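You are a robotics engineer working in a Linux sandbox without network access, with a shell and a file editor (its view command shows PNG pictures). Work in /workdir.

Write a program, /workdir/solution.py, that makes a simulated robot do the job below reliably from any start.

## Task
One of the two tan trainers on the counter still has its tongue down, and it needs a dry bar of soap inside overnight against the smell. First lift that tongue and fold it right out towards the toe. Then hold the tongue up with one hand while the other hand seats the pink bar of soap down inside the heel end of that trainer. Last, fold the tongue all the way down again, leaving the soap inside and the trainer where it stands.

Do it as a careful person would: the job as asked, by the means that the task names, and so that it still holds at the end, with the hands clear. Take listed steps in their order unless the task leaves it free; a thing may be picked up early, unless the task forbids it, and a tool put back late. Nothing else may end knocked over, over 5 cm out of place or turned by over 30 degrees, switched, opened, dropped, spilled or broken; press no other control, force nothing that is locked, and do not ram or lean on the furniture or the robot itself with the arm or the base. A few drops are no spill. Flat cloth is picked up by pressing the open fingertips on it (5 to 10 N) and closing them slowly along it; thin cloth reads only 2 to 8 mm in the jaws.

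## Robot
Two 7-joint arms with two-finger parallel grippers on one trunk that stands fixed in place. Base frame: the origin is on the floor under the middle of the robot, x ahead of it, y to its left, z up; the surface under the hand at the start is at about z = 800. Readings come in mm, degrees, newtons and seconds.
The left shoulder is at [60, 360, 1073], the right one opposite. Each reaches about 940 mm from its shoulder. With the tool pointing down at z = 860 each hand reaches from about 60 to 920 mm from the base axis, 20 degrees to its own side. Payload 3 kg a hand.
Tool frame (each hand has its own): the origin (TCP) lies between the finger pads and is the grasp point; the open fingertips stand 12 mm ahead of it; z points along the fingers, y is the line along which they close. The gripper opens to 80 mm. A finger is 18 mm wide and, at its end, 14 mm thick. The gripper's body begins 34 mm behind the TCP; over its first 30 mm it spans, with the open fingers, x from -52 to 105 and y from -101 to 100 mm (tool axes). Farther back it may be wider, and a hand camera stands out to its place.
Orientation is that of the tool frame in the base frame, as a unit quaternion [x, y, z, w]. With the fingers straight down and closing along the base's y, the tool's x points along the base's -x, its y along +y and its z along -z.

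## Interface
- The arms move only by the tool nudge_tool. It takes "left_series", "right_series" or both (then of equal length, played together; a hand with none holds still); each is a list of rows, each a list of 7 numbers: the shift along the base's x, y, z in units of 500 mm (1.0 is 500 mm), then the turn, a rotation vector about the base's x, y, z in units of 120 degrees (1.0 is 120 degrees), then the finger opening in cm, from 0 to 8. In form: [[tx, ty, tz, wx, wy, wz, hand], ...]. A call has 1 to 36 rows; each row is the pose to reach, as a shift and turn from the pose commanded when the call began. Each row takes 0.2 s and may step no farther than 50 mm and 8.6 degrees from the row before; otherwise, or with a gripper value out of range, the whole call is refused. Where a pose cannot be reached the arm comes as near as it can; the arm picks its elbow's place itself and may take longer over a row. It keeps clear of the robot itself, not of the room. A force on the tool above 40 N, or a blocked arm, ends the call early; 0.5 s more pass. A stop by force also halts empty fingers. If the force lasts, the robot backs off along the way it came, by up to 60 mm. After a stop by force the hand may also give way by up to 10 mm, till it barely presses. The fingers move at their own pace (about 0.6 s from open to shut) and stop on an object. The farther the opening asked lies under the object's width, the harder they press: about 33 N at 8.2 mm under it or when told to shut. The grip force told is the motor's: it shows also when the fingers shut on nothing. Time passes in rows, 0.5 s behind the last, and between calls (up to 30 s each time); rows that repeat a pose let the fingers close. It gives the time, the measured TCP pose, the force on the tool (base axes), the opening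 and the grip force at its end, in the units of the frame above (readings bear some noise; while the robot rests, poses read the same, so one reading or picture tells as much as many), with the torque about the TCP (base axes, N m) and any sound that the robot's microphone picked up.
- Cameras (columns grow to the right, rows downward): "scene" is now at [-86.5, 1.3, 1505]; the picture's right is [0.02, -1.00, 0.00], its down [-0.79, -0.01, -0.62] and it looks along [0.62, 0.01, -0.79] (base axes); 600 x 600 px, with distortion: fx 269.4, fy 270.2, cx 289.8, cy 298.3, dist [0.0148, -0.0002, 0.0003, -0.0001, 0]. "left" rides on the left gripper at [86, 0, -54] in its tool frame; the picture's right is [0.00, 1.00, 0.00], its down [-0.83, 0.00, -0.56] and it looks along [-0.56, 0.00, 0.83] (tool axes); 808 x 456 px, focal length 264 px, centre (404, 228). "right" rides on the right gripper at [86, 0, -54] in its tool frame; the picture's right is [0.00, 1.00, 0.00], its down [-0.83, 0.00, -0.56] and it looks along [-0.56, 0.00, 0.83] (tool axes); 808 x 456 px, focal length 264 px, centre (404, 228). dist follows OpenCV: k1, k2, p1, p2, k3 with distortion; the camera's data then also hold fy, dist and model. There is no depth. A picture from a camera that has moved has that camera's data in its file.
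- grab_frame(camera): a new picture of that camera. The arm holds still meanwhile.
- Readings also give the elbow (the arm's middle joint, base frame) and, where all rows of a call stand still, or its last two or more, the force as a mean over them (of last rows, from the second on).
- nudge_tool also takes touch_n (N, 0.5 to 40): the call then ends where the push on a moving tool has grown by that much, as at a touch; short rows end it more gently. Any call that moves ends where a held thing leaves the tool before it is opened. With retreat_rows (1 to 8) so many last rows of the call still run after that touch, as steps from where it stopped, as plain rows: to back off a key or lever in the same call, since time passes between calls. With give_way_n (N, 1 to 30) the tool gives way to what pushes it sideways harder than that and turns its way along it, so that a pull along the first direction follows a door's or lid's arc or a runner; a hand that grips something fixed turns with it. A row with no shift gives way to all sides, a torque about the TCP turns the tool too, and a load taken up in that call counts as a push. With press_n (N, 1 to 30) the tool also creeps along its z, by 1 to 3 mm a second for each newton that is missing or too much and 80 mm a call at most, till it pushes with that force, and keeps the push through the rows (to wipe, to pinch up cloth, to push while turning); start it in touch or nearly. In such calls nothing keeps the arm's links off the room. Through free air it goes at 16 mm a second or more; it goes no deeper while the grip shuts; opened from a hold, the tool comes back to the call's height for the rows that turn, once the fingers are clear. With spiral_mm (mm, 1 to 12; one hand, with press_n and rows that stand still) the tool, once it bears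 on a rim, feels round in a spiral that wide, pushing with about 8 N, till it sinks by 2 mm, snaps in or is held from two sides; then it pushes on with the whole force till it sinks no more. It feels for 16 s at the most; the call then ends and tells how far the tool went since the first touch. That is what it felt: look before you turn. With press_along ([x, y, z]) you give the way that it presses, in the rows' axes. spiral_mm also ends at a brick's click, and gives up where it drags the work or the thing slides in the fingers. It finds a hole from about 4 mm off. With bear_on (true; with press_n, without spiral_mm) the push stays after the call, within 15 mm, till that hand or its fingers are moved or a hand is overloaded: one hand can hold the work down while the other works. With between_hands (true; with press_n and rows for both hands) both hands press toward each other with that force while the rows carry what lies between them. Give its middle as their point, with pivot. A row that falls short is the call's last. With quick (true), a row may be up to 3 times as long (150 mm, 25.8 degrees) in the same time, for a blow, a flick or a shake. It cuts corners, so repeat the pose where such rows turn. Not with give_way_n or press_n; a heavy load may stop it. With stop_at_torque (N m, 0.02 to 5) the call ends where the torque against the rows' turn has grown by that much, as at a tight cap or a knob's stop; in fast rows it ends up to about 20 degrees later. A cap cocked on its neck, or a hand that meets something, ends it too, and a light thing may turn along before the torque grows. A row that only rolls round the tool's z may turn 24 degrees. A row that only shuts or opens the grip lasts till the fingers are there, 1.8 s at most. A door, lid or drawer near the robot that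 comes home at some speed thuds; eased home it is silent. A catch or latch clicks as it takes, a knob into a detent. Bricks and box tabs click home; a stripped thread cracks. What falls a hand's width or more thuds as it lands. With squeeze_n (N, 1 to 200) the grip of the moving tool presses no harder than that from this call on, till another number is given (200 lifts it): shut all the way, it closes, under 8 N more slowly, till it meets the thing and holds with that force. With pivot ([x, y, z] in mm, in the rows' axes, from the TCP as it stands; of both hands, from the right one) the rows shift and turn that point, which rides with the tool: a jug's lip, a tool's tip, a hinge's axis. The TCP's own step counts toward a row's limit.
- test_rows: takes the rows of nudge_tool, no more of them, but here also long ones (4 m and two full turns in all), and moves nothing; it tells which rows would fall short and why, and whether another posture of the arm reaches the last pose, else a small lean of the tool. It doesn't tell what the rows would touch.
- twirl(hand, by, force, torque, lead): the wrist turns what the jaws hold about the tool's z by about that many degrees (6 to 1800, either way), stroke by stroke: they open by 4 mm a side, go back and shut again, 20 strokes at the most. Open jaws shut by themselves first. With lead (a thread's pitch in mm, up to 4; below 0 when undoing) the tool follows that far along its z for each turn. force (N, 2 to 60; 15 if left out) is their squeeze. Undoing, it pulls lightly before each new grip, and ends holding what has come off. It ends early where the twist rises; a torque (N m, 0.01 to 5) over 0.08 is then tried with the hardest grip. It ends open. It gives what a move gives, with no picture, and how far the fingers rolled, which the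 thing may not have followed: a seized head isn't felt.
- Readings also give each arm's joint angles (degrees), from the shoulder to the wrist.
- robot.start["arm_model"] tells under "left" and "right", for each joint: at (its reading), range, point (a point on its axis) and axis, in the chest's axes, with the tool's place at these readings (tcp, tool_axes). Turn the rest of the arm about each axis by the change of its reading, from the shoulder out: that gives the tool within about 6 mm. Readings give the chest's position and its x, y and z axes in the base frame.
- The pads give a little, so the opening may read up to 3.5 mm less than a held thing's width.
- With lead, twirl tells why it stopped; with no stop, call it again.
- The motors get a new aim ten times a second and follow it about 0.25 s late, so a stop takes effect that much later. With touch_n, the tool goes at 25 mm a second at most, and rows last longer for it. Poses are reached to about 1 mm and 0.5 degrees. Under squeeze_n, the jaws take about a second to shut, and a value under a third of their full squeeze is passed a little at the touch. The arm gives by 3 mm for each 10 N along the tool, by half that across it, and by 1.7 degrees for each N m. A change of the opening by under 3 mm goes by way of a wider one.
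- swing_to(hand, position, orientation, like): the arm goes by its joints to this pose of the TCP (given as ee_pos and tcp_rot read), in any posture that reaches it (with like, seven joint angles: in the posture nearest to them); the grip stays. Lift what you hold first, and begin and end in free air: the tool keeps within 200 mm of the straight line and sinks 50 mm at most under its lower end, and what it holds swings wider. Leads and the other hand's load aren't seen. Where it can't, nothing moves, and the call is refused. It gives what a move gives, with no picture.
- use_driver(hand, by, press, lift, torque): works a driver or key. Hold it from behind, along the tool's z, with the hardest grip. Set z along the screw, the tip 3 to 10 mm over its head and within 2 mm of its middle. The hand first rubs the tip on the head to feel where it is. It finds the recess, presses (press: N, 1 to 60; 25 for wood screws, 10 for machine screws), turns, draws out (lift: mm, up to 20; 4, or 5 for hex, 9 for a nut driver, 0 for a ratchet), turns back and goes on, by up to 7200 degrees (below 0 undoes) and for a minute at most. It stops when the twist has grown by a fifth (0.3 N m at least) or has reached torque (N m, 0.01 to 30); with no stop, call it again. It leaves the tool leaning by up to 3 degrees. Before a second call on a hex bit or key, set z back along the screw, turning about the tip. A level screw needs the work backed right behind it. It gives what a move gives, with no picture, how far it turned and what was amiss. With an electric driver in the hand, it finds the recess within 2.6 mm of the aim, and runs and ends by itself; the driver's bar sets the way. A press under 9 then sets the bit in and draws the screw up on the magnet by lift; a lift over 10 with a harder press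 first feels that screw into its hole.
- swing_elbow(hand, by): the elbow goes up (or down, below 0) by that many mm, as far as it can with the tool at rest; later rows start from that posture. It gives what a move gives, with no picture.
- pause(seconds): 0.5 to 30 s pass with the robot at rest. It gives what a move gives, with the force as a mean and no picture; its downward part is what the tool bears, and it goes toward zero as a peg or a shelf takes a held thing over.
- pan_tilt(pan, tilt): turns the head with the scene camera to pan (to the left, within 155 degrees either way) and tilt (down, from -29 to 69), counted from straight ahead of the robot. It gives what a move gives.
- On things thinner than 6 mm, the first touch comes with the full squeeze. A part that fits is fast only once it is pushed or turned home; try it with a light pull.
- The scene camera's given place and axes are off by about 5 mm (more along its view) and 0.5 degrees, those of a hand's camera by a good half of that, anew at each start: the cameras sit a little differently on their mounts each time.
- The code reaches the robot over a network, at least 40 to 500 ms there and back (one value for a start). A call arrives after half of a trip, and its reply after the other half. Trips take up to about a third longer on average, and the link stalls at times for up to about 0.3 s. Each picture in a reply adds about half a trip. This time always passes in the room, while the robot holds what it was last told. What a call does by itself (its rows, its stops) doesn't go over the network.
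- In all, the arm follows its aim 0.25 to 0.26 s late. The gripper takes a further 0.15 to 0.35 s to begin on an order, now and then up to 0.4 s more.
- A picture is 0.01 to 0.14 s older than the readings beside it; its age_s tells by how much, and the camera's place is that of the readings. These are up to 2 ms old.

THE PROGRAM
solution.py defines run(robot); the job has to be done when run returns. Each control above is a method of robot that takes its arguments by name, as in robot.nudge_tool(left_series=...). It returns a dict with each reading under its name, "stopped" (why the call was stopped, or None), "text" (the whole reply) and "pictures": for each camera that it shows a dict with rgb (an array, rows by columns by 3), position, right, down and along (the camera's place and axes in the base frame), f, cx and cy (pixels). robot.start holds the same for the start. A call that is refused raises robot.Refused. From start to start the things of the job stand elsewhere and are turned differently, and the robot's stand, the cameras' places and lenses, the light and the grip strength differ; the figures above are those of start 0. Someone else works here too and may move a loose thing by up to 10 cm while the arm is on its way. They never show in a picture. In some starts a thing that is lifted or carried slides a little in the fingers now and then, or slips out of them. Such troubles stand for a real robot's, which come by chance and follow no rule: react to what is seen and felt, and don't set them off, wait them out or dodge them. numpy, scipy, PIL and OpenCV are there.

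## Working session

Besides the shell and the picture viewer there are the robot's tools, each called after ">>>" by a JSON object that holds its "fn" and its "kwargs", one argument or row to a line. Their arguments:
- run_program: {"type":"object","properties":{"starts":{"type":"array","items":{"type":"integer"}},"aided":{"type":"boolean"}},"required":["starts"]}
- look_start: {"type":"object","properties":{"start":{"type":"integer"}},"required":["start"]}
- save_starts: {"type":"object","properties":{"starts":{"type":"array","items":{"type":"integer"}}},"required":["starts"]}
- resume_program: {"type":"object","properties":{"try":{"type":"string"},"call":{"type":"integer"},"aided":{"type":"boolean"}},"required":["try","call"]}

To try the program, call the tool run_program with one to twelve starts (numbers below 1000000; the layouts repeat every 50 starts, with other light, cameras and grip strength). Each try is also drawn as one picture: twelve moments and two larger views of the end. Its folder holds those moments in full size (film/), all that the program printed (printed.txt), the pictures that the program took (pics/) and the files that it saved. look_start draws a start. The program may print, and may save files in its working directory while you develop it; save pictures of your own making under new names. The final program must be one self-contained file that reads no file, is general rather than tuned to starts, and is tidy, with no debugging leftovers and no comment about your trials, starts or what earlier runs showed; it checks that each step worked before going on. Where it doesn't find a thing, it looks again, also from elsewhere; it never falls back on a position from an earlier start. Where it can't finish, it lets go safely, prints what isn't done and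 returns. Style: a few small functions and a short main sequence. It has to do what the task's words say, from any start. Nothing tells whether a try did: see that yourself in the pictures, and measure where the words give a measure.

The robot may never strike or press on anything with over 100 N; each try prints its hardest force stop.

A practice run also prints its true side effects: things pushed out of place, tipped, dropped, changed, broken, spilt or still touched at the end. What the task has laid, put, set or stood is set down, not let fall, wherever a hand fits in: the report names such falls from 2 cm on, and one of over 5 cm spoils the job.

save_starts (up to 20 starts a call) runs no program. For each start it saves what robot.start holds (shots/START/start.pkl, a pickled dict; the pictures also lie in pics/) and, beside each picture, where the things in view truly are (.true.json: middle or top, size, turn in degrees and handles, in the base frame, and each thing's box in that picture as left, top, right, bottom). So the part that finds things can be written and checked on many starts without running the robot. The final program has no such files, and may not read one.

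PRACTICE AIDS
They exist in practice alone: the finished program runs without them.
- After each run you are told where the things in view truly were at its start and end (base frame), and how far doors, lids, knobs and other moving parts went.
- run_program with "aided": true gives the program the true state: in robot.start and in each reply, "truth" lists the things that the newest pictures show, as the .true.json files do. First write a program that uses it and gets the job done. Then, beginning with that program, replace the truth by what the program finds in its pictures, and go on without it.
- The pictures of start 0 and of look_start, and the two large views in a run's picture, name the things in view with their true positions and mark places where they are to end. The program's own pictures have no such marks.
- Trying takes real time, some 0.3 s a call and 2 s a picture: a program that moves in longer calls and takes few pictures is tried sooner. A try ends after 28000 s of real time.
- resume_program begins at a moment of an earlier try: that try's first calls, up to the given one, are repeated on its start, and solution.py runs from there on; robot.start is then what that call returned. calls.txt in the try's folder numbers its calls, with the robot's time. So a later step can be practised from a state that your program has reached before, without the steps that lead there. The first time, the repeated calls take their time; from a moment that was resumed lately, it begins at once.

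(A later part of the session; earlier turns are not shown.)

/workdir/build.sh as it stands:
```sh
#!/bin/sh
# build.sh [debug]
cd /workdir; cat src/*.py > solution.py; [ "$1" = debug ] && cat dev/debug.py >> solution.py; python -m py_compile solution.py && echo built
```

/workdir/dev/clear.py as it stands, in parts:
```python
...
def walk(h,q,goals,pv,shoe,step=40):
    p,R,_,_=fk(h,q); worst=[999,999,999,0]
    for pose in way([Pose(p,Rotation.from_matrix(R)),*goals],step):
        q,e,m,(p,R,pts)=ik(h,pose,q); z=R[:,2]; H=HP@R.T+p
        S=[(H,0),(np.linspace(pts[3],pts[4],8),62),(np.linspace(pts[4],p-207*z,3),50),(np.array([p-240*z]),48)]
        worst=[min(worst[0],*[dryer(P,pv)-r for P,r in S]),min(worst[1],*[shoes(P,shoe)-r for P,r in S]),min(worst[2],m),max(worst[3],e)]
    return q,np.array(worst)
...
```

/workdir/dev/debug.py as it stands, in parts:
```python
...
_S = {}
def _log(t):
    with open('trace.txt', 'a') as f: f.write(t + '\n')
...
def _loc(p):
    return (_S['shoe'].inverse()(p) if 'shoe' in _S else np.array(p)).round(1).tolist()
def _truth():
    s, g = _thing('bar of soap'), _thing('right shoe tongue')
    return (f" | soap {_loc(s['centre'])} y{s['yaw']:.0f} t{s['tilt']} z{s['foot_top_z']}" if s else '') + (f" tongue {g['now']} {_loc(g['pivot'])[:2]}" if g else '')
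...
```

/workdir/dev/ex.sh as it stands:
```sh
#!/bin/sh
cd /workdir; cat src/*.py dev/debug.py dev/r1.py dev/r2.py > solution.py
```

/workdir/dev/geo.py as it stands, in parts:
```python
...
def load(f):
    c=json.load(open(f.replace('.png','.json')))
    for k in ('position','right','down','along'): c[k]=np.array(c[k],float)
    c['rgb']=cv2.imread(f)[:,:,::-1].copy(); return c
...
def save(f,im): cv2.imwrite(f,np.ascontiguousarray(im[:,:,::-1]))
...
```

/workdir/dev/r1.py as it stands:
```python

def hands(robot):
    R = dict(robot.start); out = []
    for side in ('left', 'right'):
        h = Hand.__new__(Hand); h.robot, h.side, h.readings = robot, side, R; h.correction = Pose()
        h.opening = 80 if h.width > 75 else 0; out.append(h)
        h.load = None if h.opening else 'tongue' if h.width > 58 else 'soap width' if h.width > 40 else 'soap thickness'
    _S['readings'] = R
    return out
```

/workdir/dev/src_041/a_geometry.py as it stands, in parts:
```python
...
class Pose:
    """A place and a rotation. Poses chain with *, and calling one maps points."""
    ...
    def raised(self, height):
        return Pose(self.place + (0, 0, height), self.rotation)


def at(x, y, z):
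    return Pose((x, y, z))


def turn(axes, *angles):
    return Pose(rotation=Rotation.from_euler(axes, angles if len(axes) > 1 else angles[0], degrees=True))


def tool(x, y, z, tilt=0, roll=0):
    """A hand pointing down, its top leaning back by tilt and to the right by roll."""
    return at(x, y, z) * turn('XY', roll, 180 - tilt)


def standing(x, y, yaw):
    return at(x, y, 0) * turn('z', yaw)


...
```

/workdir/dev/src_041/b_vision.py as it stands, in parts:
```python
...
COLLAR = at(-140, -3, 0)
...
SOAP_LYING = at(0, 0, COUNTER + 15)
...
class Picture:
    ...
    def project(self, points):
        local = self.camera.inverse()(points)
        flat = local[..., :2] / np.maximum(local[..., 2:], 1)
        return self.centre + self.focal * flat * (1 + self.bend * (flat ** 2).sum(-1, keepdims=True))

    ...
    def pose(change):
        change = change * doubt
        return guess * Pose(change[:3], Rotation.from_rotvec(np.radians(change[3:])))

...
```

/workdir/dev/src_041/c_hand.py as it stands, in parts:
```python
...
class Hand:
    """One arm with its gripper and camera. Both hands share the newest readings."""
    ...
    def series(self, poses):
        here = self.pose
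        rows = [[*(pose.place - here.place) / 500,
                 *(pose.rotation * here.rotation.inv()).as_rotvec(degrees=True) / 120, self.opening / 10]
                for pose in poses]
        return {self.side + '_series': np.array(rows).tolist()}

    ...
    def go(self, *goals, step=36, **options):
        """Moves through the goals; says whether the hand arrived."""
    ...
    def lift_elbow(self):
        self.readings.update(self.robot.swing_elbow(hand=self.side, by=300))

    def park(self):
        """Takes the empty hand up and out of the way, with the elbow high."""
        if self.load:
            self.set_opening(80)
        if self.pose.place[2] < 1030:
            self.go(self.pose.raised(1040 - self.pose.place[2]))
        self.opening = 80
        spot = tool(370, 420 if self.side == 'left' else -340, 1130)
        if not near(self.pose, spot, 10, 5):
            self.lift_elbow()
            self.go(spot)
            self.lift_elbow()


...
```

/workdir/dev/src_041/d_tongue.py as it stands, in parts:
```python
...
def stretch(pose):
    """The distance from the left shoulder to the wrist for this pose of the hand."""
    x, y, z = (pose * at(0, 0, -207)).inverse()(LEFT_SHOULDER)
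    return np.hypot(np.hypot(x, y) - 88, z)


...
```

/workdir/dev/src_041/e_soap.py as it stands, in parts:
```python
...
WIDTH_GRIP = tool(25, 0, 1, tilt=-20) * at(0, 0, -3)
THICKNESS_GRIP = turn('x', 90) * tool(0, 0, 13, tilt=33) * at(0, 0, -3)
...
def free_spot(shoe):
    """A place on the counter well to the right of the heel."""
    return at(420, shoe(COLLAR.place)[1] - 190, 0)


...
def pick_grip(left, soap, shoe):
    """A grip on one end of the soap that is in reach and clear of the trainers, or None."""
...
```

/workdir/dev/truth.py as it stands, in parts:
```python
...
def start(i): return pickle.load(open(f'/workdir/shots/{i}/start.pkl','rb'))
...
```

```bash
cd /workdir && cat src/e_soap.py src/f_main.py; cat dev/debug.py; cat dev/ts.sh
```

```text
# ---------------------------------------------------------------- fetching the soap

# The two grips in the soap's frame.
WIDTH_GRIP = tool(25, 0, 1, tilt=-20) * at(0, 0, -3)
THICKNESS_GRIP = turn('x', 90) * tool(0, 0, 13, tilt=33) * at(0, 0, -3)
HAND_CORNERS = np.vstack([grid((-22, 22), np.linspace(-102, 102, 7), [-34]), [(-52, 0, -38), (105, 0, -42)]])


def free_spot(shoe):
    """A place on the counter well to the right of the heel."""
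    return at(420, shoe(COLLAR.place)[1] - 190, 0)


def find_soap(pictures):
    for picture in pictures:
        soap = soap_on_counter(picture)
        if soap:
            return soap
    raise Failed('the soap is not in sight on the counter')


def from_trainers(shoe, points):
    """The level offsets of points from the strip in which the pair of trainers stands."""
    local = shoe.inverse()(points)[..., :2]
    return local - np.clip(local, (-160, 0), (40, 130))


def pick_grip(left, soap, shoe):
    """A grip on one end of the soap that is in reach and clear of the trainers, or None."""
    for end in sorted((soap, soap * turn('z', 180)), key=lambda pose: abs(pose.yaw)):
        grip = end * WIDTH_GRIP
        clear = np.linalg.norm(from_trainers(shoe, grip(HAND_CORNERS)), axis=1).min() > 64
        if abs(end.yaw) < 110 and clear and stretch(grip.raised(140)) < 711 and left.reaches(grip.raised(140), grip):
            return grip
    return None


def drag_soap(right, soap, shoe):
    """Slides the soap under the fingertips to where the left hand can take it."""
    away = from_trainers(shoe, soap.place)
    facing = turn('z', shoe.yaw + np.clip(np.degrees(np.arctan2(-away[1], -away[0])), 0, 90))
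    right.move(at(*soap.place) * facing * tool(-20, 0, 170))
    soap = soap_on_counter(right.look()) or soap
    top = at(*soap.place) * facing * tool(-3, 0, 30, tilt=30)
    right.opening = 12
    right.move(top.raised(110), top.raised(45))
    if not right.feel(top.raised(-8)):
        goal = Pose(shoe((-290, -160, top.place[2])), top.rotation)
        right.go(Pose(top.place + facing((-30, 0, 0)), top.rotation), goal, step=8, press_n=6, press_along=[0, 0, -1])
    right.park()


def pick_soap(robot, left, right, shoe):
    """The left hand takes the soap across its width, once a close look shows it where it was expected."""
    soap = None
    for _ in range(8):
        if soap is None:
            left.park()
            soap = find_soap(survey(robot, left, right))
        grip = pick_grip(left, soap, shoe)
        seen = None
        if grip:
            left.move(grip.raised(180), grip.raised(130))
            seen = soap_on_counter(left.look())
            closer = seen and pick_grip(left, seen, shoe)
            if closer and near(closer, grip, 25, 12):
                left.move(closer.raised(40))
                if left.feel(closer):
                    left.grip('soap width')
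                if left.holds('soap width'):
                    return
                left.set_opening(80)
                left.move(closer.raised(130))
                seen = soap_on_counter(left.look())
        if seen is None:
            left.park()
            drag_soap(right, find_soap(survey(robot, left, right)), shoe)
        soap = seen
    raise Failed('the soap cannot be picked up')


def hand_over(left, right, shoe):
    """The right hand takes the soap from the left; says whether its lettered face was up."""
    meeting = free_spot(shoe) * at(0, 0, 990) * turn('ZX', 32, -42)
    left.move(left.pose.raised(130), meeting * WIDTH_GRIP, step=20)
    left.check('soap width')
    right.opening = 46
    right.move(meeting * THICKNESS_GRIP * at(0, 0, -100), meeting * THICKNESS_GRIP * at(0, 0, -60))
    pictures = left.look(), right.look()
    left.check('soap width')
    soap, misfit = fit_soap(pictures, left.pose * WIDTH_GRIP.inverse(), (8, 2, 5, 3, 20, 3))
    right.move(soap * THICKNESS_GRIP * at(0, 0, -50))
    if misfit > 4 or not right.feel(soap * THICKNESS_GRIP):
        raise Failed('the right hand cannot get round the soap')
    right.grip('soap thickness')
    right.check('soap thickness')
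    left.set_opening(66)
    left.move(left.pose * at(0, 0, -80))
    left.opening = 80
    left.move(left.pose.raised(30))
    return shows_lettering(pictures[0], soap)


# ---------------------------------------------------------------- seating the soap

# Heights of the hand when its fingertips rest on the soap in the heel.
LYING_FLAT, ON_EDGE = 887, 901
# The soap's middle is to lie at least this far back.
HEEL_END = -125


def in_collar(shoe, u, z, aside=0):
    """The right hand's pose with its fingers passing through the collar, leaning away from the left arm."""
    return shoe * tool(u, COLLAR.place[1] + aside + .12 * (904 - z), z, tilt=17, roll=7)


def over_rim(shoe, u, v):
    return shoe * tool(u, v, 975, tilt=20, roll=18)


def lower_soap(right, shoe):
    """Stands the soap on edge on the footbed and lets go of it there."""
    right.move(over_rim(shoe, -150, -120), step=20)
    for shift in (0, -4, 4):
        soap, _ = fit_soap([right.look()], right.pose * THICKNESS_GRIP.inverse(), (8, 8, 1, 3, 2, 15))
        right.check('soap thickness')
        held = right.pose.inverse() * soap
        ahead = (in_collar(Pose(), 0, 0) * held).place[0]
        u = np.clip(-142 - ahead, -144, -137) + shift
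        right.move(over_rim(shoe, u, -8), step=15)
        right.check('soap thickness')
        right.feel(in_collar(shoe, u, 950))
        right.feel(in_collar(shoe, u, 876))
        right.check('soap thickness')
        if (right.pose * held)(SOAP_SKIN)[:, 2].min() < FOOTBED + 8:
            right.set_opening(33)
            right.move(in_collar(shoe, u, 925), step=10)
            return
        right.move(in_collar(shoe, u, 950), over_rim(shoe, u, -8), step=10)
    raise Failed('the soap does not go down into the heel')


def touch_soap(right, shoe, u, aside):
    """Sets the fingertips down inside the collar; gives the height at which the hand stops."""
    right.opening = 4
    right.move(in_collar(shoe, u, max(922, right.pose.place[2]), aside), step=10)
    right.feel(in_collar(shoe, u, 872, aside), force=3)
    return right.pose.place[2]


def stroke_soap(right, shoe, start, end, force):
    """Slides the fingertips over the soap from one (u, aside) to another, pressing on it."""
    height = touch_soap(right, shoe, *start)
    right.go(in_collar(shoe, end[0], height, end[1]), step=1.2, press_n=force)
    right.move(right.pose.raised(12), step=10)


def lay_flat(right, shoe, side):
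    """Tips the soap off its edge, away from that side, and draws it down off the wall it then leans on."""
    for towards in (side, side, -side, side):
        height = touch_soap(right, shoe, -142, 0)
        if height < LYING_FLAT:
            return
        if height > ON_EDGE:
            stroke_soap(right, shoe, (-142, 15 * side), (-142, -17 * side), force=4)
        stroke_soap(right, shoe, (-137, -7 * towards), (-149, 2 * towards), force=6)
    raise Failed('the soap does not lie flat in the heel')


def draw_back(left, shoe, u):
    """Slides soap that has come to lie too far forward in the trainer back towards the heel."""
    def fingertips(u, z):
        return shoe * tool(u, COLLAR.place[1], z, tilt=-5)

    u = min(u + 5, -55)
    left.opening = 4
    left.move(fingertips(u, 965))
    left.feel(fingertips(u, 868), force=3)
    left.go(fingertips(-146, left.pose.place[2]), step=2, press_n=4)
    left.move(left.pose.raised(40), step=10)
    left.move(fingertips(-140, 990))
    left.opening = 80


def set_down(hand, grip):
    """Lowers the held soap until it rests on the counter, near the given pose of the hand."""
    hand.go(grip.raised(max(60, hand.pose.place[2] - grip.place[2])), grip.raised(40), step=20)
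    hand.feel(grip.raised(-8))
    hand.set_opening(hand.width + 16)
    hand.go(hand.pose * at(0, 0, -50))


def let_go(left, right, shoe):
    """Frees both hands, wherever they are, and parks them. Soap that is still held is set down."""
    spot = free_spot(shoe) * SOAP_LYING
    right.wait(.5)
    if left.holds('soap width') and right.load:
        right.set_opening(46)
    if near(right.pose, in_collar(shoe, -142, 925), 70, 20):
        right.go(in_collar(shoe, -142, 950), over_rim(shoe, -142, -8), over_rim(shoe, -150, -200), step=15)
    elif near(right.pose, left.pose, 120, 180) and not right.holds('soap thickness'):
        right.go(right.pose * at(0, 0, -70))
    if left.load == 'tongue':
        release_tongue(left)
    if left.holds('soap width'):
        right.park()
        set_down(left, spot * WIDTH_GRIP)
    left.park()
    if right.holds('soap thickness'):
        set_down(right, spot.raised(14) * turn('x', -90) * THICKNESS_GRIP)
    right.park()


def work_at_heel(left, right, shoe, side):
    """With the tongue held up, lowers the soap into the heel unless it is there already, and lays it flat."""
    shoe = hold_tongue(left, shoe)
    if right.load:
        lower_soap(right, shoe)
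    else:
        right.opening = 4
        right.move(over_rim(shoe, -150, -200), over_rim(shoe, -142, -8))
        right.feel(in_collar(shoe, -142, 950))
    lay_flat(right, shoe, side)
    left.check('tongue')


def seat_soap(robot, left, right, shoe):
    """Brings the soap into the heel, going on from what is seen whenever a step has gone wrong."""
    seated, face_up = False, True
    for _ in range(12):
        shoe, _ = inspect_trainer(left, shoe)
        lying_at = soap_in_trainer(left.look(), shoe)
        if seated and lying_at is not None and lying_at <= HEEL_END:
            return shoe
        seated = False
        try:
            if lying_at is None:
                pick_soap(robot, left, right, shoe)
                face_up = hand_over(left, right, shoe)
            elif lying_at > HEEL_END:
                draw_back(left, shoe, lying_at)
                continue
            work_at_heel(left, right, shoe, 1 if face_up else -1)
            seated = True
        except (Failed, robot.Refused) as trouble:
            print(f'Looking at the soap again: {trouble}.')
        let_go(left, right, shoe)
    raise Failed('the soap does not get into the heel')


# ---------------------------------------------------------------- the job

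def run(robot):
    readings = dict(robot.start)
    left, right = Hand(robot, 'left', readings), Hand(robot, 'right', readings)
    steps = ['folding the tongue out', 'seating the soap in the heel', 'folding the tongue down over the soap']
    try:
        left.park()
        right.park()
        shoe = open_tongue(left, find_trainer(survey(robot, left, right)))
        steps.pop(0)
        shoe = seat_soap(robot, left, right, shoe)
        steps.pop(0)
        shoe = close_tongue(left, shoe)
        if soap_in_trainer(left.look(), shoe) is None:
            raise Failed('the soap no longer shows in the heel')
        print('Done: the soap lies in the heel and the tongue is down.')
    except (Failed, robot.Refused) as trouble:
        print(f'Not done: {"; ".join(steps)} ({trouble}).')
    left.park()
    right.park()


# ---- development tracing
np.set_printoptions(suppress=True, linewidth=200, precision=1)
_S = {}
def _log(t):
    with open('trace.txt', 'a') as f: f.write(t + '\n')
def _thing(name):
    for t in _S['readings'].get('truth', []):
        if t['name'] == name: return t
def _pp(p):
    return None if p is None else f"{p.place.round(1).tolist()} yaw {p.yaw:.1f}"
def _loc(p):
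    return (_S['shoe'].inverse()(p) if 'shoe' in _S else np.array(p)).round(1).tolist()
def _truth():
    s, g = _thing('bar of soap'), _thing('right shoe tongue')
    return (f" | soap {_loc(s['centre'])} y{s['yaw']:.0f} t{s['tilt']} z{s['foot_top_z']}" if s else '') + (f" tongue {g['now']} {_loc(g['pivot'])[:2]}" if g else '')
def _wrap(name, show, owner=None):
    f = getattr(owner, name) if owner else globals()[name]
    def g(*a, **k):
        try: r = f(*a, **k)
        except Exception as e:
            _log(f"  {name} RAISED {type(e).__name__} {e}"); raise
        t = show(r, *a, **k)
        if t is not None: _log(f"{_S['readings']['t']:5.0f} {name} {t}")
        return r
    setattr(owner, name, g) if owner else globals().__setitem__(name, g)
_init = Hand.__init__
def _i(self, robot, side, readings):
    _S['readings'] = readings; _S[side] = self; _init(self, robot, side, readings)
Hand.__init__ = _i
def _ft(r, p, g):
    if r: _S['shoe'] = r[0]
    return (f"{_pp(r[0])} angle {r[1]}" if r else 'None') + _truth()
_wrap('fit_trainer', _ft)
def _fs(r, ps, g, d):
    e = g.inverse() * r[0]
    return f"{_loc(r[0].place)} yaw {r[0].yaw:.0f} misfit {r[1]:.1f} vs guess {e.place} {e.rotation.as_rotvec(degrees=True)}" + _truth()
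_wrap('fit_soap', _fs)
_wrap('feel', lambda r, h, goal, **k: f"{h.side} {r} at {_loc(h.pose.place)} off {h.pose.place - goal.place} F {h.force} w {h.width}" + _truth(), Hand)
_wrap('grip', lambda r, h, o, **k: f"{h.side} {o} -> {h.width}", Hand)
_wrap('soap_in_trainer', lambda r, *a: f"{r if r is None else round(r, 1)}" + _truth())
_wrap('go', lambda r, h, *g, **k: (f"{h.side} {r} at {_loc(h.pose.place)} goal {_loc(g[-1].place)} rot {np.degrees((h.pose.rotation * g[-1].rotation.inv()).magnitude()):.1f} F {h.force} w {h.width} stop {h.readings['stopped']} {'' if h.readings['stopped'] or r else ''}" + _truth()) if (not r and 'touch_n' not in k) or 'press_n' in k else None, Hand)
_wrap('pick_grip', lambda r, l, s, sh: None if r else 'None for ' + _pp(s))

for _n in ('pick_soap', 'hand_over', 'hold_tongue', 'lower_soap', 'lay_flat', 'drag_soap', 'close_tongue', 'open_tongue'): _wrap(_n, lambda r, *a, **k: 'done' + _truth())
_wrap('lift_elbow', lambda r, h: f"{h.side} {h.readings[h.side + '_elbow']} {np.round(h.readings[h.side + '_joint angles']).astype(int).tolist()} {h.readings['stopped']}", Hand)
for _n in ('let_go', 'set_down', 'draw_back'): _wrap(_n, lambda r, *a, **k: 'done' + _truth())
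_wrap('shows_lettering', lambda r, *a: str(r) + _truth())
#!/bin/sh
# compact trace: ts.sh run_start [pattern] [width]
grep -v 'lift_elbow' /workdir/runs/$1/trace.txt | grep -E "${2:-.}" | sed -E 's/ off \[[^]]*\]//; s/ F \[[^]]*\]//; s/ goal \[[^]]*\] rot [0-9.]*//; s/ z\[[0-9., ]*\]//; s/\.0\b//g; s/ stop None//; s/ vs guess \[[^]]*\] \[[^]]*\]//; s/; the commanded pose is now the measured one//; s/([0-9])\.[0-9]+/\1/g; s/, /,/g; s/  */ /g' | cut -c1-${3:-150}
```

```bash
cd /workdir && cat dev/clear.py | head -80; cat > dev/goal.py <<'EOF'
import sys; sys.path.insert(0,'/workdir')
src=''.join(open(f'/workdir/src/{n}.py').read() for n in ('a_geometry','b_vision','c_hand','d_tongue','e_soap'))
exec(src)
class L:
    def reaches(s,*a): return True
for px,py,yw in ((660,23,8),(760,23,8),(710,73,8),(660,123,8),(760,123,8),(600,28,4)):
    shoe=standing(px,py,yw)
    print('pivot',px,py,'collar',shoe(COLLAR.place).round())
    xs=range(280,521,30)
    print('      ',*[f'{x:4d}' for x in xs])
    for y in range(40,-261,-30):
        print(f'{y:5d} ',*[f'{sum(pick_grip(L(),standing(x,y,a)*SOAP_LYING,shoe) is None for a in range(-90,90,10)):4d}' for x in xs])
EOF
python dev/goal.py
```

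```text
import sys; sys.path.insert(0,'/workdir/dev')
import numpy as np, kin
np.set_printoptions(suppress=True,linewidth=200,precision=0)
exec(''.join(open('/workdir/src/'+f).read() for f in ('a_geometry.py','b_vision.py','c_hand.py','d_tongue.py','e_soap.py')))
HP=np.vstack([v[::9] for v in kin.hand(46).values()])
MD={h:(np.array(m['point']),np.array(m['axis'])/np.linalg.norm(m['axis'],axis=1)[:,None],np.array(m['at']),np.array(m['tcp']),np.array(m['tool_axes']).T,np.array(m['range'])) for h,m in kin.M.items()}
def fk(h,q):
    P,A,q0,tcp,T,_=MD[h]; R=np.eye(3); t=np.zeros(3); pts=np.zeros((7,3)); ax=np.zeros((7,3))
    for i in range(7):
        pts[i]=R@P[i]+t; ax[i]=R@A[i]; r=cv2.Rodrigues(A[i]*np.radians(q[i]-q0[i]))[0]
        t=R@(P[i]-r@P[i])+t; R=R@r
    return R@tcp+t+kin.C,R@T,pts+kin.C,ax
def ik(h,pose,q):
    rg=MD[h][5]; mid=rg.mean(1); half=(rg[:,1]-rg[:,0])/2; G=pose.rotation.as_matrix()
    for it in range(6):
        p,R,pts,ax=fk(h,q)
        e=np.r_[pose.place-p,300*cv2.Rodrigues(G@R.T)[0][:,0]]
        if it and np.linalg.norm(e)<.7: break
        J=np.vstack([np.cross(ax,p-pts).T,300*ax.T]); Ji=J.T@np.linalg.inv(J@J.T+100*np.eye(6))
        q=np.clip(q+np.degrees(Ji@e)+(it==0)*(np.eye(7)-Ji@J)@(-6*((q-mid)/half)**5),rg[:,0],rg[:,1])
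    return q,np.linalg.norm(e),np.min(half-np.abs(q-mid)),(p,R,pts)
def dbox(P,lo,hi): return np.linalg.norm(P-np.clip(P,lo,hi),axis=1).min()
def dryer(P,pv):
    P=P-[pv[0]-660,pv[1]-123,0]
    return min(dbox(P,(535,-900,800),(900,-362,1200)),dbox(P,(495,-397,915),(540,-373,1135)))
def shoes(P,shoe):
    return min(dbox(shoe.inverse()(P),(-222,-58,800),(90,190,922)),(P[:,2]-800).min())
def walk(h,q,goals,pv,shoe,step=40):
    p,R,_,_=fk(h,q); worst=[999,999,999,0]
    for pose in way([Pose(p,Rotation.from_matrix(R)),*goals],step):
        q,e,m,(p,R,pts)=ik(h,pose,q); z=R[:,2]; H=HP@R.T+p
        S=[(H,0),(np.linspace(pts[3],pts[4],8),62),(np.linspace(pts[4],p-207*z,3),50),(np.array([p-240*z]),48)]
        worst=[min(worst[0],*[dryer(P,pv)-r for P,r in S]),min(worst[1],*[shoes(P,shoe)-r for P,r in S]),min(worst[2],m),max(worst[3],e)]
    return q,np.array(worst)
PARK=np.array([0,-44,0,149,0,75,0.])
STANDS=[((660,23),)*2,((660,123),)*2,((760,23),)*2,((760,123),)*2,((600,28),(710,73))]
if __name__=='__main__':
    res=[]
    for x,dy,z,psi,rho in itertools.product((390,410,430),(-180,-210),(950,975,1000),(25,32,39),(-32,-39,-46)):
        W=[]
        for sp,pv in STANDS[:2]+STANDS[4:]:
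            shoe=standing(*sp,8)
            m=at(x,shoe(COLLAR.place)[1]+dy,z)*turn('ZX',psi,rho); g=m*THICKNESS_GRIP
            q,w=walk('right',PARK,[g*at(0,0,-95),g],pv,shoe,60)
            ql,_=walk('left',PARK,[tool(430,-100,1000)],pv,shoe,80); ql,wl=walk('left',ql,[m*WIDTH_GRIP,m*WIDTH_GRIP*at(0,0,-80)],pv,shoe,60)
            W.append(np.r_[w[:3],wl[1:3]])
        W=np.min(W,0); res.append((min(W/[50,40,12,25,12]),x,dy,z,psi,rho,W))
    for r in sorted(res,key=lambda r:-r[0])[:22]: print(f'{r[0]:.2f}',*r[1:])
pivot 660 23 collar [522.   1.   0.]
        280  310  340  370  400  430  460  490  520
   40     0    0   14   18   18   18   18   18   18
   10     0    0   12   18   18   18   18   18   18
  -20     0    0   10   17   18   18   18   18   18
  -50     0    0    4   14   16   17   18   18   18
  -80     0    0    1    7   15   14   17   18   18
 -110     0    0    0    3    8   13   13   15   17
 -140     0    0    0    0    2    6    8    9    9
 -170     0    0    0    0    0    0    2    4    9
 -200     0    0    0    0    0    0    0    6    8
 -230     0    0    0    0    0    4    6    8    9
 -260     0    0    0    3    5    6    8    9   10
pivot 760 23 collar [622.   1.   0.]
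        280  310  340  370  400  430  460  490  520
   40     0    0    0    0    0   10   18   18   18
   10     0    0    0    0    0    8   18   18   18
  -20     0    0    0    0    0    5   17   18   18
  -50     0    0    0    0    0    3   11   16   16
  -80     0    0    0    0    0    0    5   13   15
 -110     0    0    0    0    0    0    1    6   12
 -140     0    0    0    0    0    0    0    1    5
 -170     0    0    0    0    0    0    0    0    6
 -200     0    0    0    0    0    0    0    6    8
 -230     0    0    0    0    0    4    6    8    9
 -260     0    0    0    3    5    6    8    9   10
pivot 710 73 collar [572.  51.   0.]
        280  310  340  370  400  430  460  490  520
   40     0    0    0    2   12   18   18   18   18
   10     0    0    0    0    9   17   17   18   18
  -20     0    0    0    0    5   13   15   17   18
  -50     0    0    0    0    0    6   12   13   16
  -80     0    0    0    0    0    2    5   10   11
 -110     0    0    0    0    0    0    0    3    5
 -140     0    0    0    0    0    0    0    0    0
 -170     0    0    0    0    0    0    0    0    6
 -200     0    0    0    0    0    0    0    6    8
 -230     0    0    0    0    0    4    6    8    9
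 -260     0    0    0    3    5    6    8    9   10
pivot 660 123 collar [522. 101.   0.]
        280  310  340  370  400  430  460  490  520
   40     0    0    4   12   16   17   18   18   18
   10     0    0    0    5   14   14   17   18   18
  -20     0    0    0    1    6   10   12   14   12
  -50     0    0    0    0    0    4    6    6    8
  -80     0    0    0    0    0    0    0    0    0
 -110     0    0    0    0    0    0    0    0    0
 -140     0    0    0    0    0    0    0    0    0
 -170     0    0    0    0    0    0    0    0    6
 -200     0    0    0    0    0    0    0    6    8
 -230     0    0    0    0    0    4    6    8    9
 -260     0    0    0    3    5    6    8    9   10
pivot 760 123 collar [622. 101.   0.]
        280  310  340  370  400  430  460  490  520
   40     0    0    0    0    0    0    8   16   16
   10     0    0    0    0    0    0    3   10   14
  -20     0    0    0    0    0    0    0    5    9
  -50     0    0    0    0    0    0    0    0    3
  -80     0    0    0    0    0    0    0    0    0
 -110     0    0    0    0    0    0    0    0    0
 -140     0    0    0    0    0    0    0    0    0
 -170     0    0    0    0    0    0    0    0    6
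 -200     0    0    0    0    0    0    0    6    8
 -230     0    0    0    0    0    4    6    8    9
 -260     0    0    0    3    5    6    8    9   10
pivot 600 28 collar [461.  15.   0.]
        280  310  340  370  400  430  460  490  520
   40    13   18   18   18   18   18   18   18   18
   10    10   18   18   18   18   18   18   18   18
  -20     7   17   17   18   18   18   18   18   18
  -50     2   11   15   16   18   18   18   18   18
  -80     0    5   12   14   15   18   18   18   18
 -110     0    0    6   10   12   11   11   11   11
 -140     0    0    0    2    5    6    7    7    7
 -170     0    0    0    0    0    0    0    0    6
 -200     0    0    0    0    0    0    0    6    8
 -230     0    0    0    0    0    4    6    8    9
 -260     0    0    0    3    5    6    8    9   10
```

```bash
cd /workdir && ls shots/31 shots/31/pics && python - <<'EOF'
import sys,pickle
src=''.join(open(f'/workdir/src/{n}.py').read() for n in ('a_geometry','b_vision'))
exec(src)
from PIL import Image
s=pickle.load(open('shots/31/start.pkl','rb'))
p=Picture(s['pictures']['scene'])
im=cv2.resize(s['pictures']['scene']['rgb'],None,fx=1.5,fy=1.5)
for x in (250,300,350,400,450):
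    for y in (-300,-200,-100,0):
        u,v=(p.project(np.array([x,y,800.]))*1.5).astype(int)
        cv2.circle(im,(u,v),2,(255,0,0),-1)
    cv2.putText(im,str(x),(u-35,v+4),0,.4,(255,0,0))
Image.fromarray(im).save('/tmp/edge.png')
EOF
```

```text
shots/31:
pics
start.pkl

shots/31/pics:
000_left.json
000_left.png
000_left.true.json
000_right.json
000_right.png
000_right.true.json
000_scene.json
000_scene.png
000_scene.true.json
```

View /tmp/edge.png

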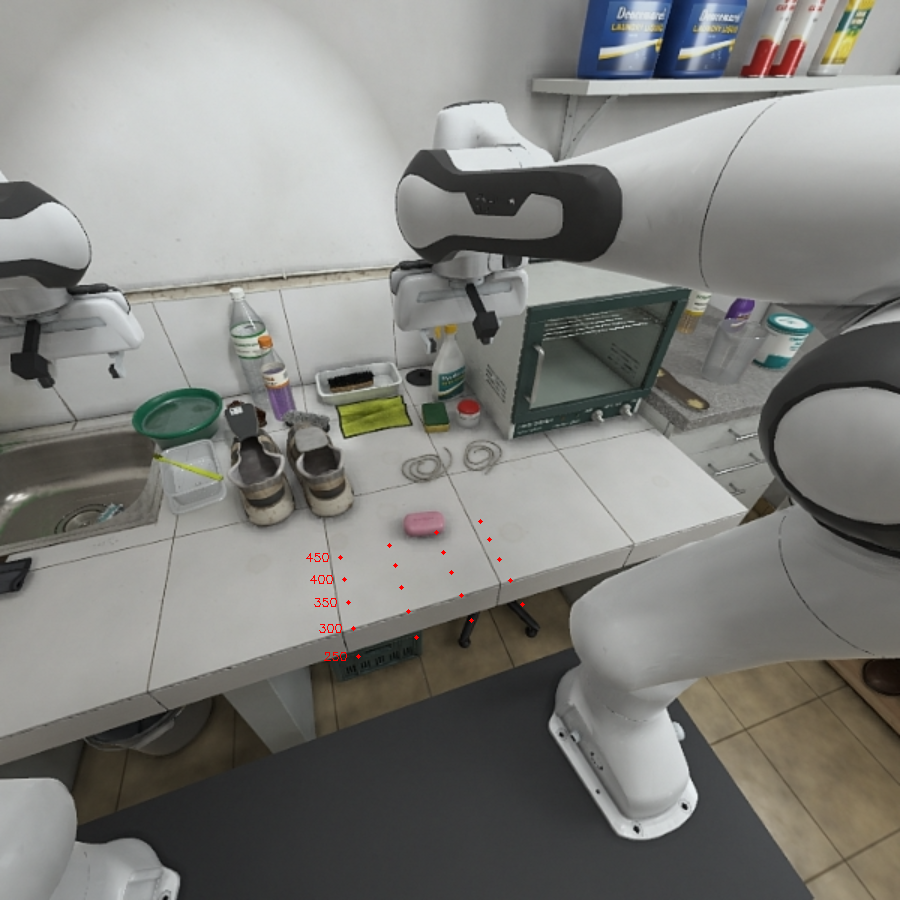

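```bash
cd /workdir && cat > dev/r2.py <<'EOF'

def run(robot):
    left,right=hands(robot); _S['left'],_S['right']=left,right
    shoe=_S['shoe']=standing(712,22,7.5)
    for spot in ((330,-380,1130),(310,-390,1130),(300,-380,1160)):
        right.go(tool(*spot)); right.lift_elbow(); print(spot,right.pose.place,right.readings['right_elbow'],right.readings['right_joint angles'])
        for x,y in ((420,-189),(400,-210),(440,-200),(350,-214)):
            out=[]
            for yaw in (-90,-70,-55,-30,-15):
                grip=standing(x,y,yaw)*SOAP_LYING*WIDTH_GRIP
                t=robot.test_rows(**left.series([grip.raised(180),grip.raised(130),grip]))['text']
                out.append(f"{yaw}:{'ok' if 'every row is in reach' in t else 'arm' if 'other arm' in t else 'X'}{'' if stretch(grip.raised(140))<711 else '(far)'}")
            print(x,y,*out)
EOF
dev/ex.sh
cat > dev/parkclear.py <<'EOF'
import sys,pickle,json,glob; sys.path.insert(0,'/workdir/dev')
from clear import *
for spot in ((370,-340,1130),(330,-380,1130),(300,-380,1160),(300,-420,1130)):
    W=[]
    for n in range(50):
        s=pickle.load(open(f'/workdir/shots/{n}/start.pkl','rb'))
        T=json.load(open(f'/workdir/shots/{n}/pics/000_scene.true.json'))
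        T=T if isinstance(T,list) else T.get('things',T)
        g=[t for t in T if t['name']=='left shoe tongue']
        if not g: continue
        pv=np.array(g[0]['pivot'][:2])+[13,-129]
        q,w=walk('right',np.array(s['right_joint angles'],float),[tool(*spot)],pv,standing(*pv,8))
        shoe=standing(*pv,8); m=free_spot(shoe)*at(0,0,990)*turn('ZX',32,-42)*THICKNESS_GRIP
        q,w2=walk('right',q,[m*at(0,0,-100),m],pv,shoe)
        W.append((w[0],w[2],w2[0],w2[2]))
    W=np.array(W); print(spot,len(W),W.min(0),W.argmin(0))
EOF
python dev/parkclear.py
```

```text
(370, -340, 1130) 46 [41. 24. 82.  9.] [31 33 35 22]
(330, -380, 1130) 46 [41. 19. 82.  8.] [31  2 35 22]
(300, -380, 1160) 46 [45. 21. 82.  8.] [31  2  4 22]
(300, -420, 1130) 46 [37. 17. 82.  7.] [31  2  4 22]
```

>>> {"fn": "resume_program", "kwargs": {
  "try": "041_start92",
  "call": 71,
  "aided": true
}}

```text
start 92: the program ran to its end; ended at 126 s after 66 calls; force stops 0; side effects: none; picture: runs/043_start92/film.png
truly, at the start (base frame, mm): right shoe tongue middle [652.0, 15.0, 904.0], turned to -0.0 degrees (shut 0.0, open 160.0); bar of soap middle [468.0, -209.0, 815.0], turned 129.0 degrees; inside of the right trainer top [645.0, 11.0, 836.0], turned 8.0 degrees; toothbrush middle [688.0, 288.0, 863.0], turned 51.0 degrees; tile cleaner bottle trigger middle [847.0, -356.0, 1025.0], turned to -0.0 degrees (shut 0.0, open 20.0); left shoe tongue middle [786.0, 164.0, 892.0], turned to 159.7 degrees (shut 0.0, open 160.0); clear plastic box middle [697.0, 287.0, 830.0], turned -78.0 degrees; spray switch middle [799.0, 587.0, 1125.0], turned to -0.0 degrees (shut 0.0, open 22.0); left tan trainer middle [661.0, 142.0, 861.0], turned 10.0 degrees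; spray head middle [819.0, 583.0, 1105.0], turned to 0.0 degrees (shut -25.0, open 30.0); clear lid middle [696.0, 291.0, 802.0], turned -78.0 degrees; bottle cap middle [904.0, 76.0, 1028.0], turned -140.0 degrees; shoelace middle [583.0, -241.0, 802.0]; dial middle [720.0, -400.0, 848.0], turned to 0.0 degrees (shut 0.0, open 355.0); shoelace middle [582.0, -385.0, 802.0]; bottle cap middle [992.0, 117.0, 1118.0], turned -125.0 degrees
truly, at the end (base frame, mm): right shoe tongue middle [771.0, 31.0, 900.0], turned to 152.3 degrees (shut 0.0, open 160.0); bar of soap middle [446.0, -169.0, 815.0], turned 128.0 degrees; inside of the right trainer top [646.0, 11.0, 836.0], turned 8.0 degrees; dryer door middle [596.0, -656.0, 1022.0], turned to 0.0 degrees (shut 0.0, open 115.0); toothbrush middle [688.0, 288.0, 863.0], turned 51.0 degrees; dark grey rag middle [539.0, 665.0, 807.0]
truly, parts that move: right shoe tongue turns from 0 (shut) to 160 (open) degrees: -0 at the start, -0 to 152.3 on the way, 152.3 at the end; tile cleaner bottle trigger turns from 0 (shut) to 20 (open) degrees: -0 at the start, -0 to -0 on the way, -0 at the end; left shoe tongue turns from 0 (shut) to 160 (open) degrees: 159.7 at the start, 159.7 to 159.7 on the way, 159.7 at the end; spray switch turns from 0 (shut) to 22 (open) degrees: -0 at the start, -0 to -0 on the way, -0 at the end; spray head turns from -25 (shut) to 30 (open) degrees: 0 at the start, 0 to 0 on the way, 0 at the end; dial turns from 0 (shut) to 355 (open) degrees: 0 at the start, 0 to 0 on the way, 0 at the end; dryer door turns from 0 (shut) to 115 (open) degrees: 0 at the start, 0 to 0 on the way, 0 at the end
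(330, -380, 1130) [ 330.3 -379.7 1128.1] [-144.0, -300.3, 1323.5] [-13.3, -54.9, 7.0, 154.8, 5.7, 80.1, -10.3]
420 -189 -90:ok -70:ok -55:ok -30:ok -15:ok
400 -210 -90:arm -70:arm -55:arm -30:ok -15:ok
440 -200 -90:arm -70:arm -55:ok -30:ok -15:ok
350 -214 -90:arm -70:arm -55:arm -30:ok -15:ok
(310, -390, 1130) [ 309.  -389.8 1130.6] [-165.1, -298.5, 1305.3] [-13.8, -59.3, 5.0, 156.6, 4.4, 82.6, -11.8]
420 -189 -90:ok -70:ok -55:ok -30:ok -15:ok
400 -210 -90:arm -70:arm -55:ok -30:ok -15:ok
440 -200 -90:ok -70:ok -55:ok -30:ok -15:ok
350 -214 -90:arm -70:arm -55:ok -30:ok -15:ok
(300, -380, 1160) [ 301.1 -380.4 1160.5] [-165.3, -301.6, 1302.3] [-13.2, -60.6, 5.4, 152.6, 4.8, 87.8, -10.8]
420 -189 -90:ok -70:ok -55:ok -30:ok -15:ok
400 -210 -90:arm -70:arm -55:ok -30:ok -15:ok
440 -200 -90:arm -70:ok -55:ok -30:ok -15:ok
350 -214 -90:arm -70:arm -55:arm -30:ok -15:ok
```

```bash
cd /workdir && python - <<'EOF'
import re
p='src/c_hand.py'; s=open(p).read()
s=s.replace("spot = tool(370, 420 if self.side == 'left' else -340, 1130)","spot = tool(370, 420, 1130) if self.side == 'left' else tool(300, -420, 1130)")
open(p,'w').write(s)
p='src/e_soap.py'; s=open(p).read()
s=s.replace("goal = Pose(shoe((-290, -160, top.place[2])), top.rotation)","goal = Pose(free_spot(shoe).place, top.rotation).raised(top.place[2])")
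s=s.replace("    soap = None\n    for _ in range(8):","    soap = None\n    for _ in range(6):")
open(p,'w').write(s)
EOF
ls runs/041_start58; head -5 runs/041_start58/calls.txt | cut -c1-250; grep -n -i -E 'force|stop' runs/041_start58/calls.txt | head -20 | cut -c1-250; dev/ts.sh 041_start58 . 170 | head -70
```

```text
calls.txt
film
film.png
pics
printed.txt
solution.py
trace.txt
1 1.3 s swing_elbow
2 3.6 s nudge_tool
3 4.5 s swing_elbow
4 5.5 s swing_elbow
5 7.6 s nudge_tool
 14 fit_trainer [710,71,0] yaw 8 angle -1 | soap [-297,-243,815] y-104 t0 tongue -0 [-0,1]
 21 feel left True at [-87,0,912] w 79 | soap [-297,-243,815] y-104 t0 tongue -0 [-0,1]
 25 grip left tongue -> 68
 43 fit_trainer [711,71,0] yaw 7 angle 151 | soap [-296,-245,815] y-104 t0 tongue 151 [-1,1]
 43 open_tongue done | soap [-296,-245,815] y-104 t0 tongue 151 [-1,1]
 45 fit_trainer [711,72,0] yaw 7 angle 151 | soap [-297,-245,815] y-104 t0 tongue 151 [-1,0]
 45 soap_in_trainer None | soap [-297,-245,815] y-104 t0 tongue 151 [-1,0]
 52 fit_soap [-301,-251,815] yaw -101 misfit 0 | soap [-297,-245,815] y-104 t0 tongue 151 [-1,0]
 59 fit_soap [-294,-246,815] yaw 76 misfit 0 | soap [-297,-245,815] y-104 t0 tongue 151 [-1,0]
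 64 feel left True at [-284,-221,821] w 79 | soap [-297,-245,815] y-104 t0 tongue 151 [-1,0]
 68 grip left soap width -> 53
 68 pick_soap done | soap [-295,-247,815] y-106 t0 tongue 151 [-1,0]
 73 go right False at [-389,-356,1123] w 45 stop stopped in row 3 (left hand): the held thing left the tool | soap [-296,-265,815] y124 t11 tongue 151 [-1,0]
 hand_over RAISED Failed stopped in row 3 (left hand): the held thing left the tool
 87 let_go done | soap [-296,-265,815] y124 t11 tongue 151 [-1,0]
 91 fit_trainer [711,72,0] yaw 7 angle 151 | soap [-297,-264,815] y124 t11 tongue 151 [-1,0]
 91 soap_in_trainer None | soap [-297,-264,815] y124 t11 tongue 151 [-1,0]
 100 fit_soap [-299,-270,815] yaw 125 misfit 0 | soap [-297,-264,815] y124 t11 tongue 151 [-1,0]
 100 pick_grip None for [451,-236,815] yaw 124
 100 fit_soap [-299,-270,815] yaw 125 misfit 0 | soap [-297,-264,815] y124 t11 tongue 151 [-1,0]
 106 fit_soap [-296,-265,815] yaw 124 misfit 0 | soap [-297,-264,815] y124 t11 tongue 151 [-1,0]
 116 feel right False at [-298,-267,845] w 12 | soap [-297,-264,815] y124 t11 tongue 151 [-1,0]
 121 go right True at [-290,-160,844] w 12 | soap [-283,-157,815] y121 t2 tongue 151 [-1,0]
 128 drag_soap done | soap [-284,-157,815] y121 t0 tongue 151 [-1,0]
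 128 fit_soap [-287,-162,815] yaw 123 misfit 0 | soap [-284,-157,815] y121 t0 tongue 151 [-1,0]
 134 fit_soap [-284,-157,815] yaw -58 misfit 0 | soap [-284,-157,815] y121 t0 tongue 151 [-1,0]
 140 feel left True at [-273,-179,819] w 80 | soap [-284,-157,815] y121 t0 tongue 151 [-1,0]
 144 grip left soap width -> 53
 144 pick_soap done | soap [-283,-156,815] y122 t0 tongue 151 [-1,0]
 151 fit_soap [-314,-171,988] yaw 31 misfit 1 | soap [-315,-171,989] y-147 t42 tongue 151 [-1,0]
 158 feel right True at [-309,-182,998] w 45 | soap [-315,-171,989] y-147 t42 tongue 151 [-1,0]
 161 grip right soap thickness -> 28
 166 shows_lettering True | soap [-315,-172,988] y-147 t43 tongue 151 [-1,0]
 166 hand_over done | soap [-315,-172,988] y-147 t43 tongue 151 [-1,0]
 169 fit_trainer [711,72,0] yaw 7 angle 151 | soap [-315,-172,988] y-147 t43 tongue 151 [-1,0]
 179 feel left True at [87,2,912] w 79 | soap [-315,-172,988] y-147 t43 tongue 151 [-1,0]
 183 grip left tongue -> 65
 183 hold_tongue done | soap [-315,-172,988] y-147 t43 tongue 152 [-1,0]
 185 fit_soap [-152,-113,956] yaw 15 misfit 1 | soap [-154,-114,961] y-167 t74 tongue 152 [-1,1]
 191 feel right True at [-137,-8,951] w 28 | soap [-143,-6,936] y-169 t85 tongue 152 [-1,1]
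 199 feel right False at [-139,-1,891] w 28 | soap [-145,1,877] y-169 t86 tongue 152 [-1,1]
 204 lower_soap done | soap [-149,3,864] y-171 t95 tongue 152 [-1,-0]
 212 feel right False at [-141,-3,905] w 4 | soap [-148,4,864] y-172 t96 tongue 152 [-1,0]
 220 feel right False at [-142,11,908] w 3 | soap [-148,4,864] y-172 t95 tongue 152 [-1,0]
 226 go right True at [-141,-20,903] w 4 | soap [-145,-9,851] y-180 t6 tongue 152 [-1,0]
 236 feel right False at [-137,-6,880] w 4 | soap [-144,-9,851] y-180 t5 tongue 152 [-1,0]
 239 go right True at [-143,-1,880] w 4 | soap [-149,-5,851] y180 t7 tongue 152 [-1,-0]
 249 feel right False at [-141,0,881] w 4 | soap [-150,-6,851] y180 t5 tongue 152 [-1,0]
 249 lay_flat done | soap [-150,-6,851] y180 t5 tongue 152 [-1,0]
 271 let_go done | soap [-150,-6,851] y179 t5 tongue 152 [-1,0]
 274 fit_trainer [711,71,0] yaw 8 angle 152 | soap [-149,-4,851] y179 t5 tongue 152 [-0,1]
 274 soap_in_trainer -147 | soap [-149,-4,851] y179 t5 tongue 152 [-0,1]
 277 fit_trainer [711,71,0] yaw 8 angle 152 | soap [-149,-4,851] y179 t5 tongue 152 [-1,1]
 284 feel left True at [86,-0,911] w 79 | soap [-149,-4,851] y179 t5 tongue 152 [-1,1]
 288 grip left tongue -> 66
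 304 fit_trainer [712,71,0] yaw 8 angle 2 | soap [-149,-4,851] y179 t5 tongue 2 [-1,1]
 314 feel left False at [-84,-0,926] w 12 | soap [-149,-4,851] y179 t5 tongue -0 [-1,1]
 316 fit_trainer [712,70,0] yaw 8 angle 0 | soap [-149,-4,851] y179 t5 tongue -0 [-1,1]
 316 close_tongue done | soap [-149,-4,851] y179 t5 tongue -0 [-1,1]
 316 soap_in_trainer -147 | soap [-149,-4,851] y179 t5 tongue -0 [-1,1]
```

```bash
cd /workdir && cat >> dev/debug.py <<'EOF'
_go = Hand.go
def _g(h, *g, **k):
    r = _go(h, *g, **k)
    s = h.readings['stopped']
    if s and 'touch' not in s and 'touch_n' in k: _log(f"{h.readings['t']:5.0f} STOP {h.side} at {_loc(h.pose.place)} {s} F {h.force}" + _truth())
    return r
Hand.go = _g
EOF
./build.sh debug
```

```text
built
```

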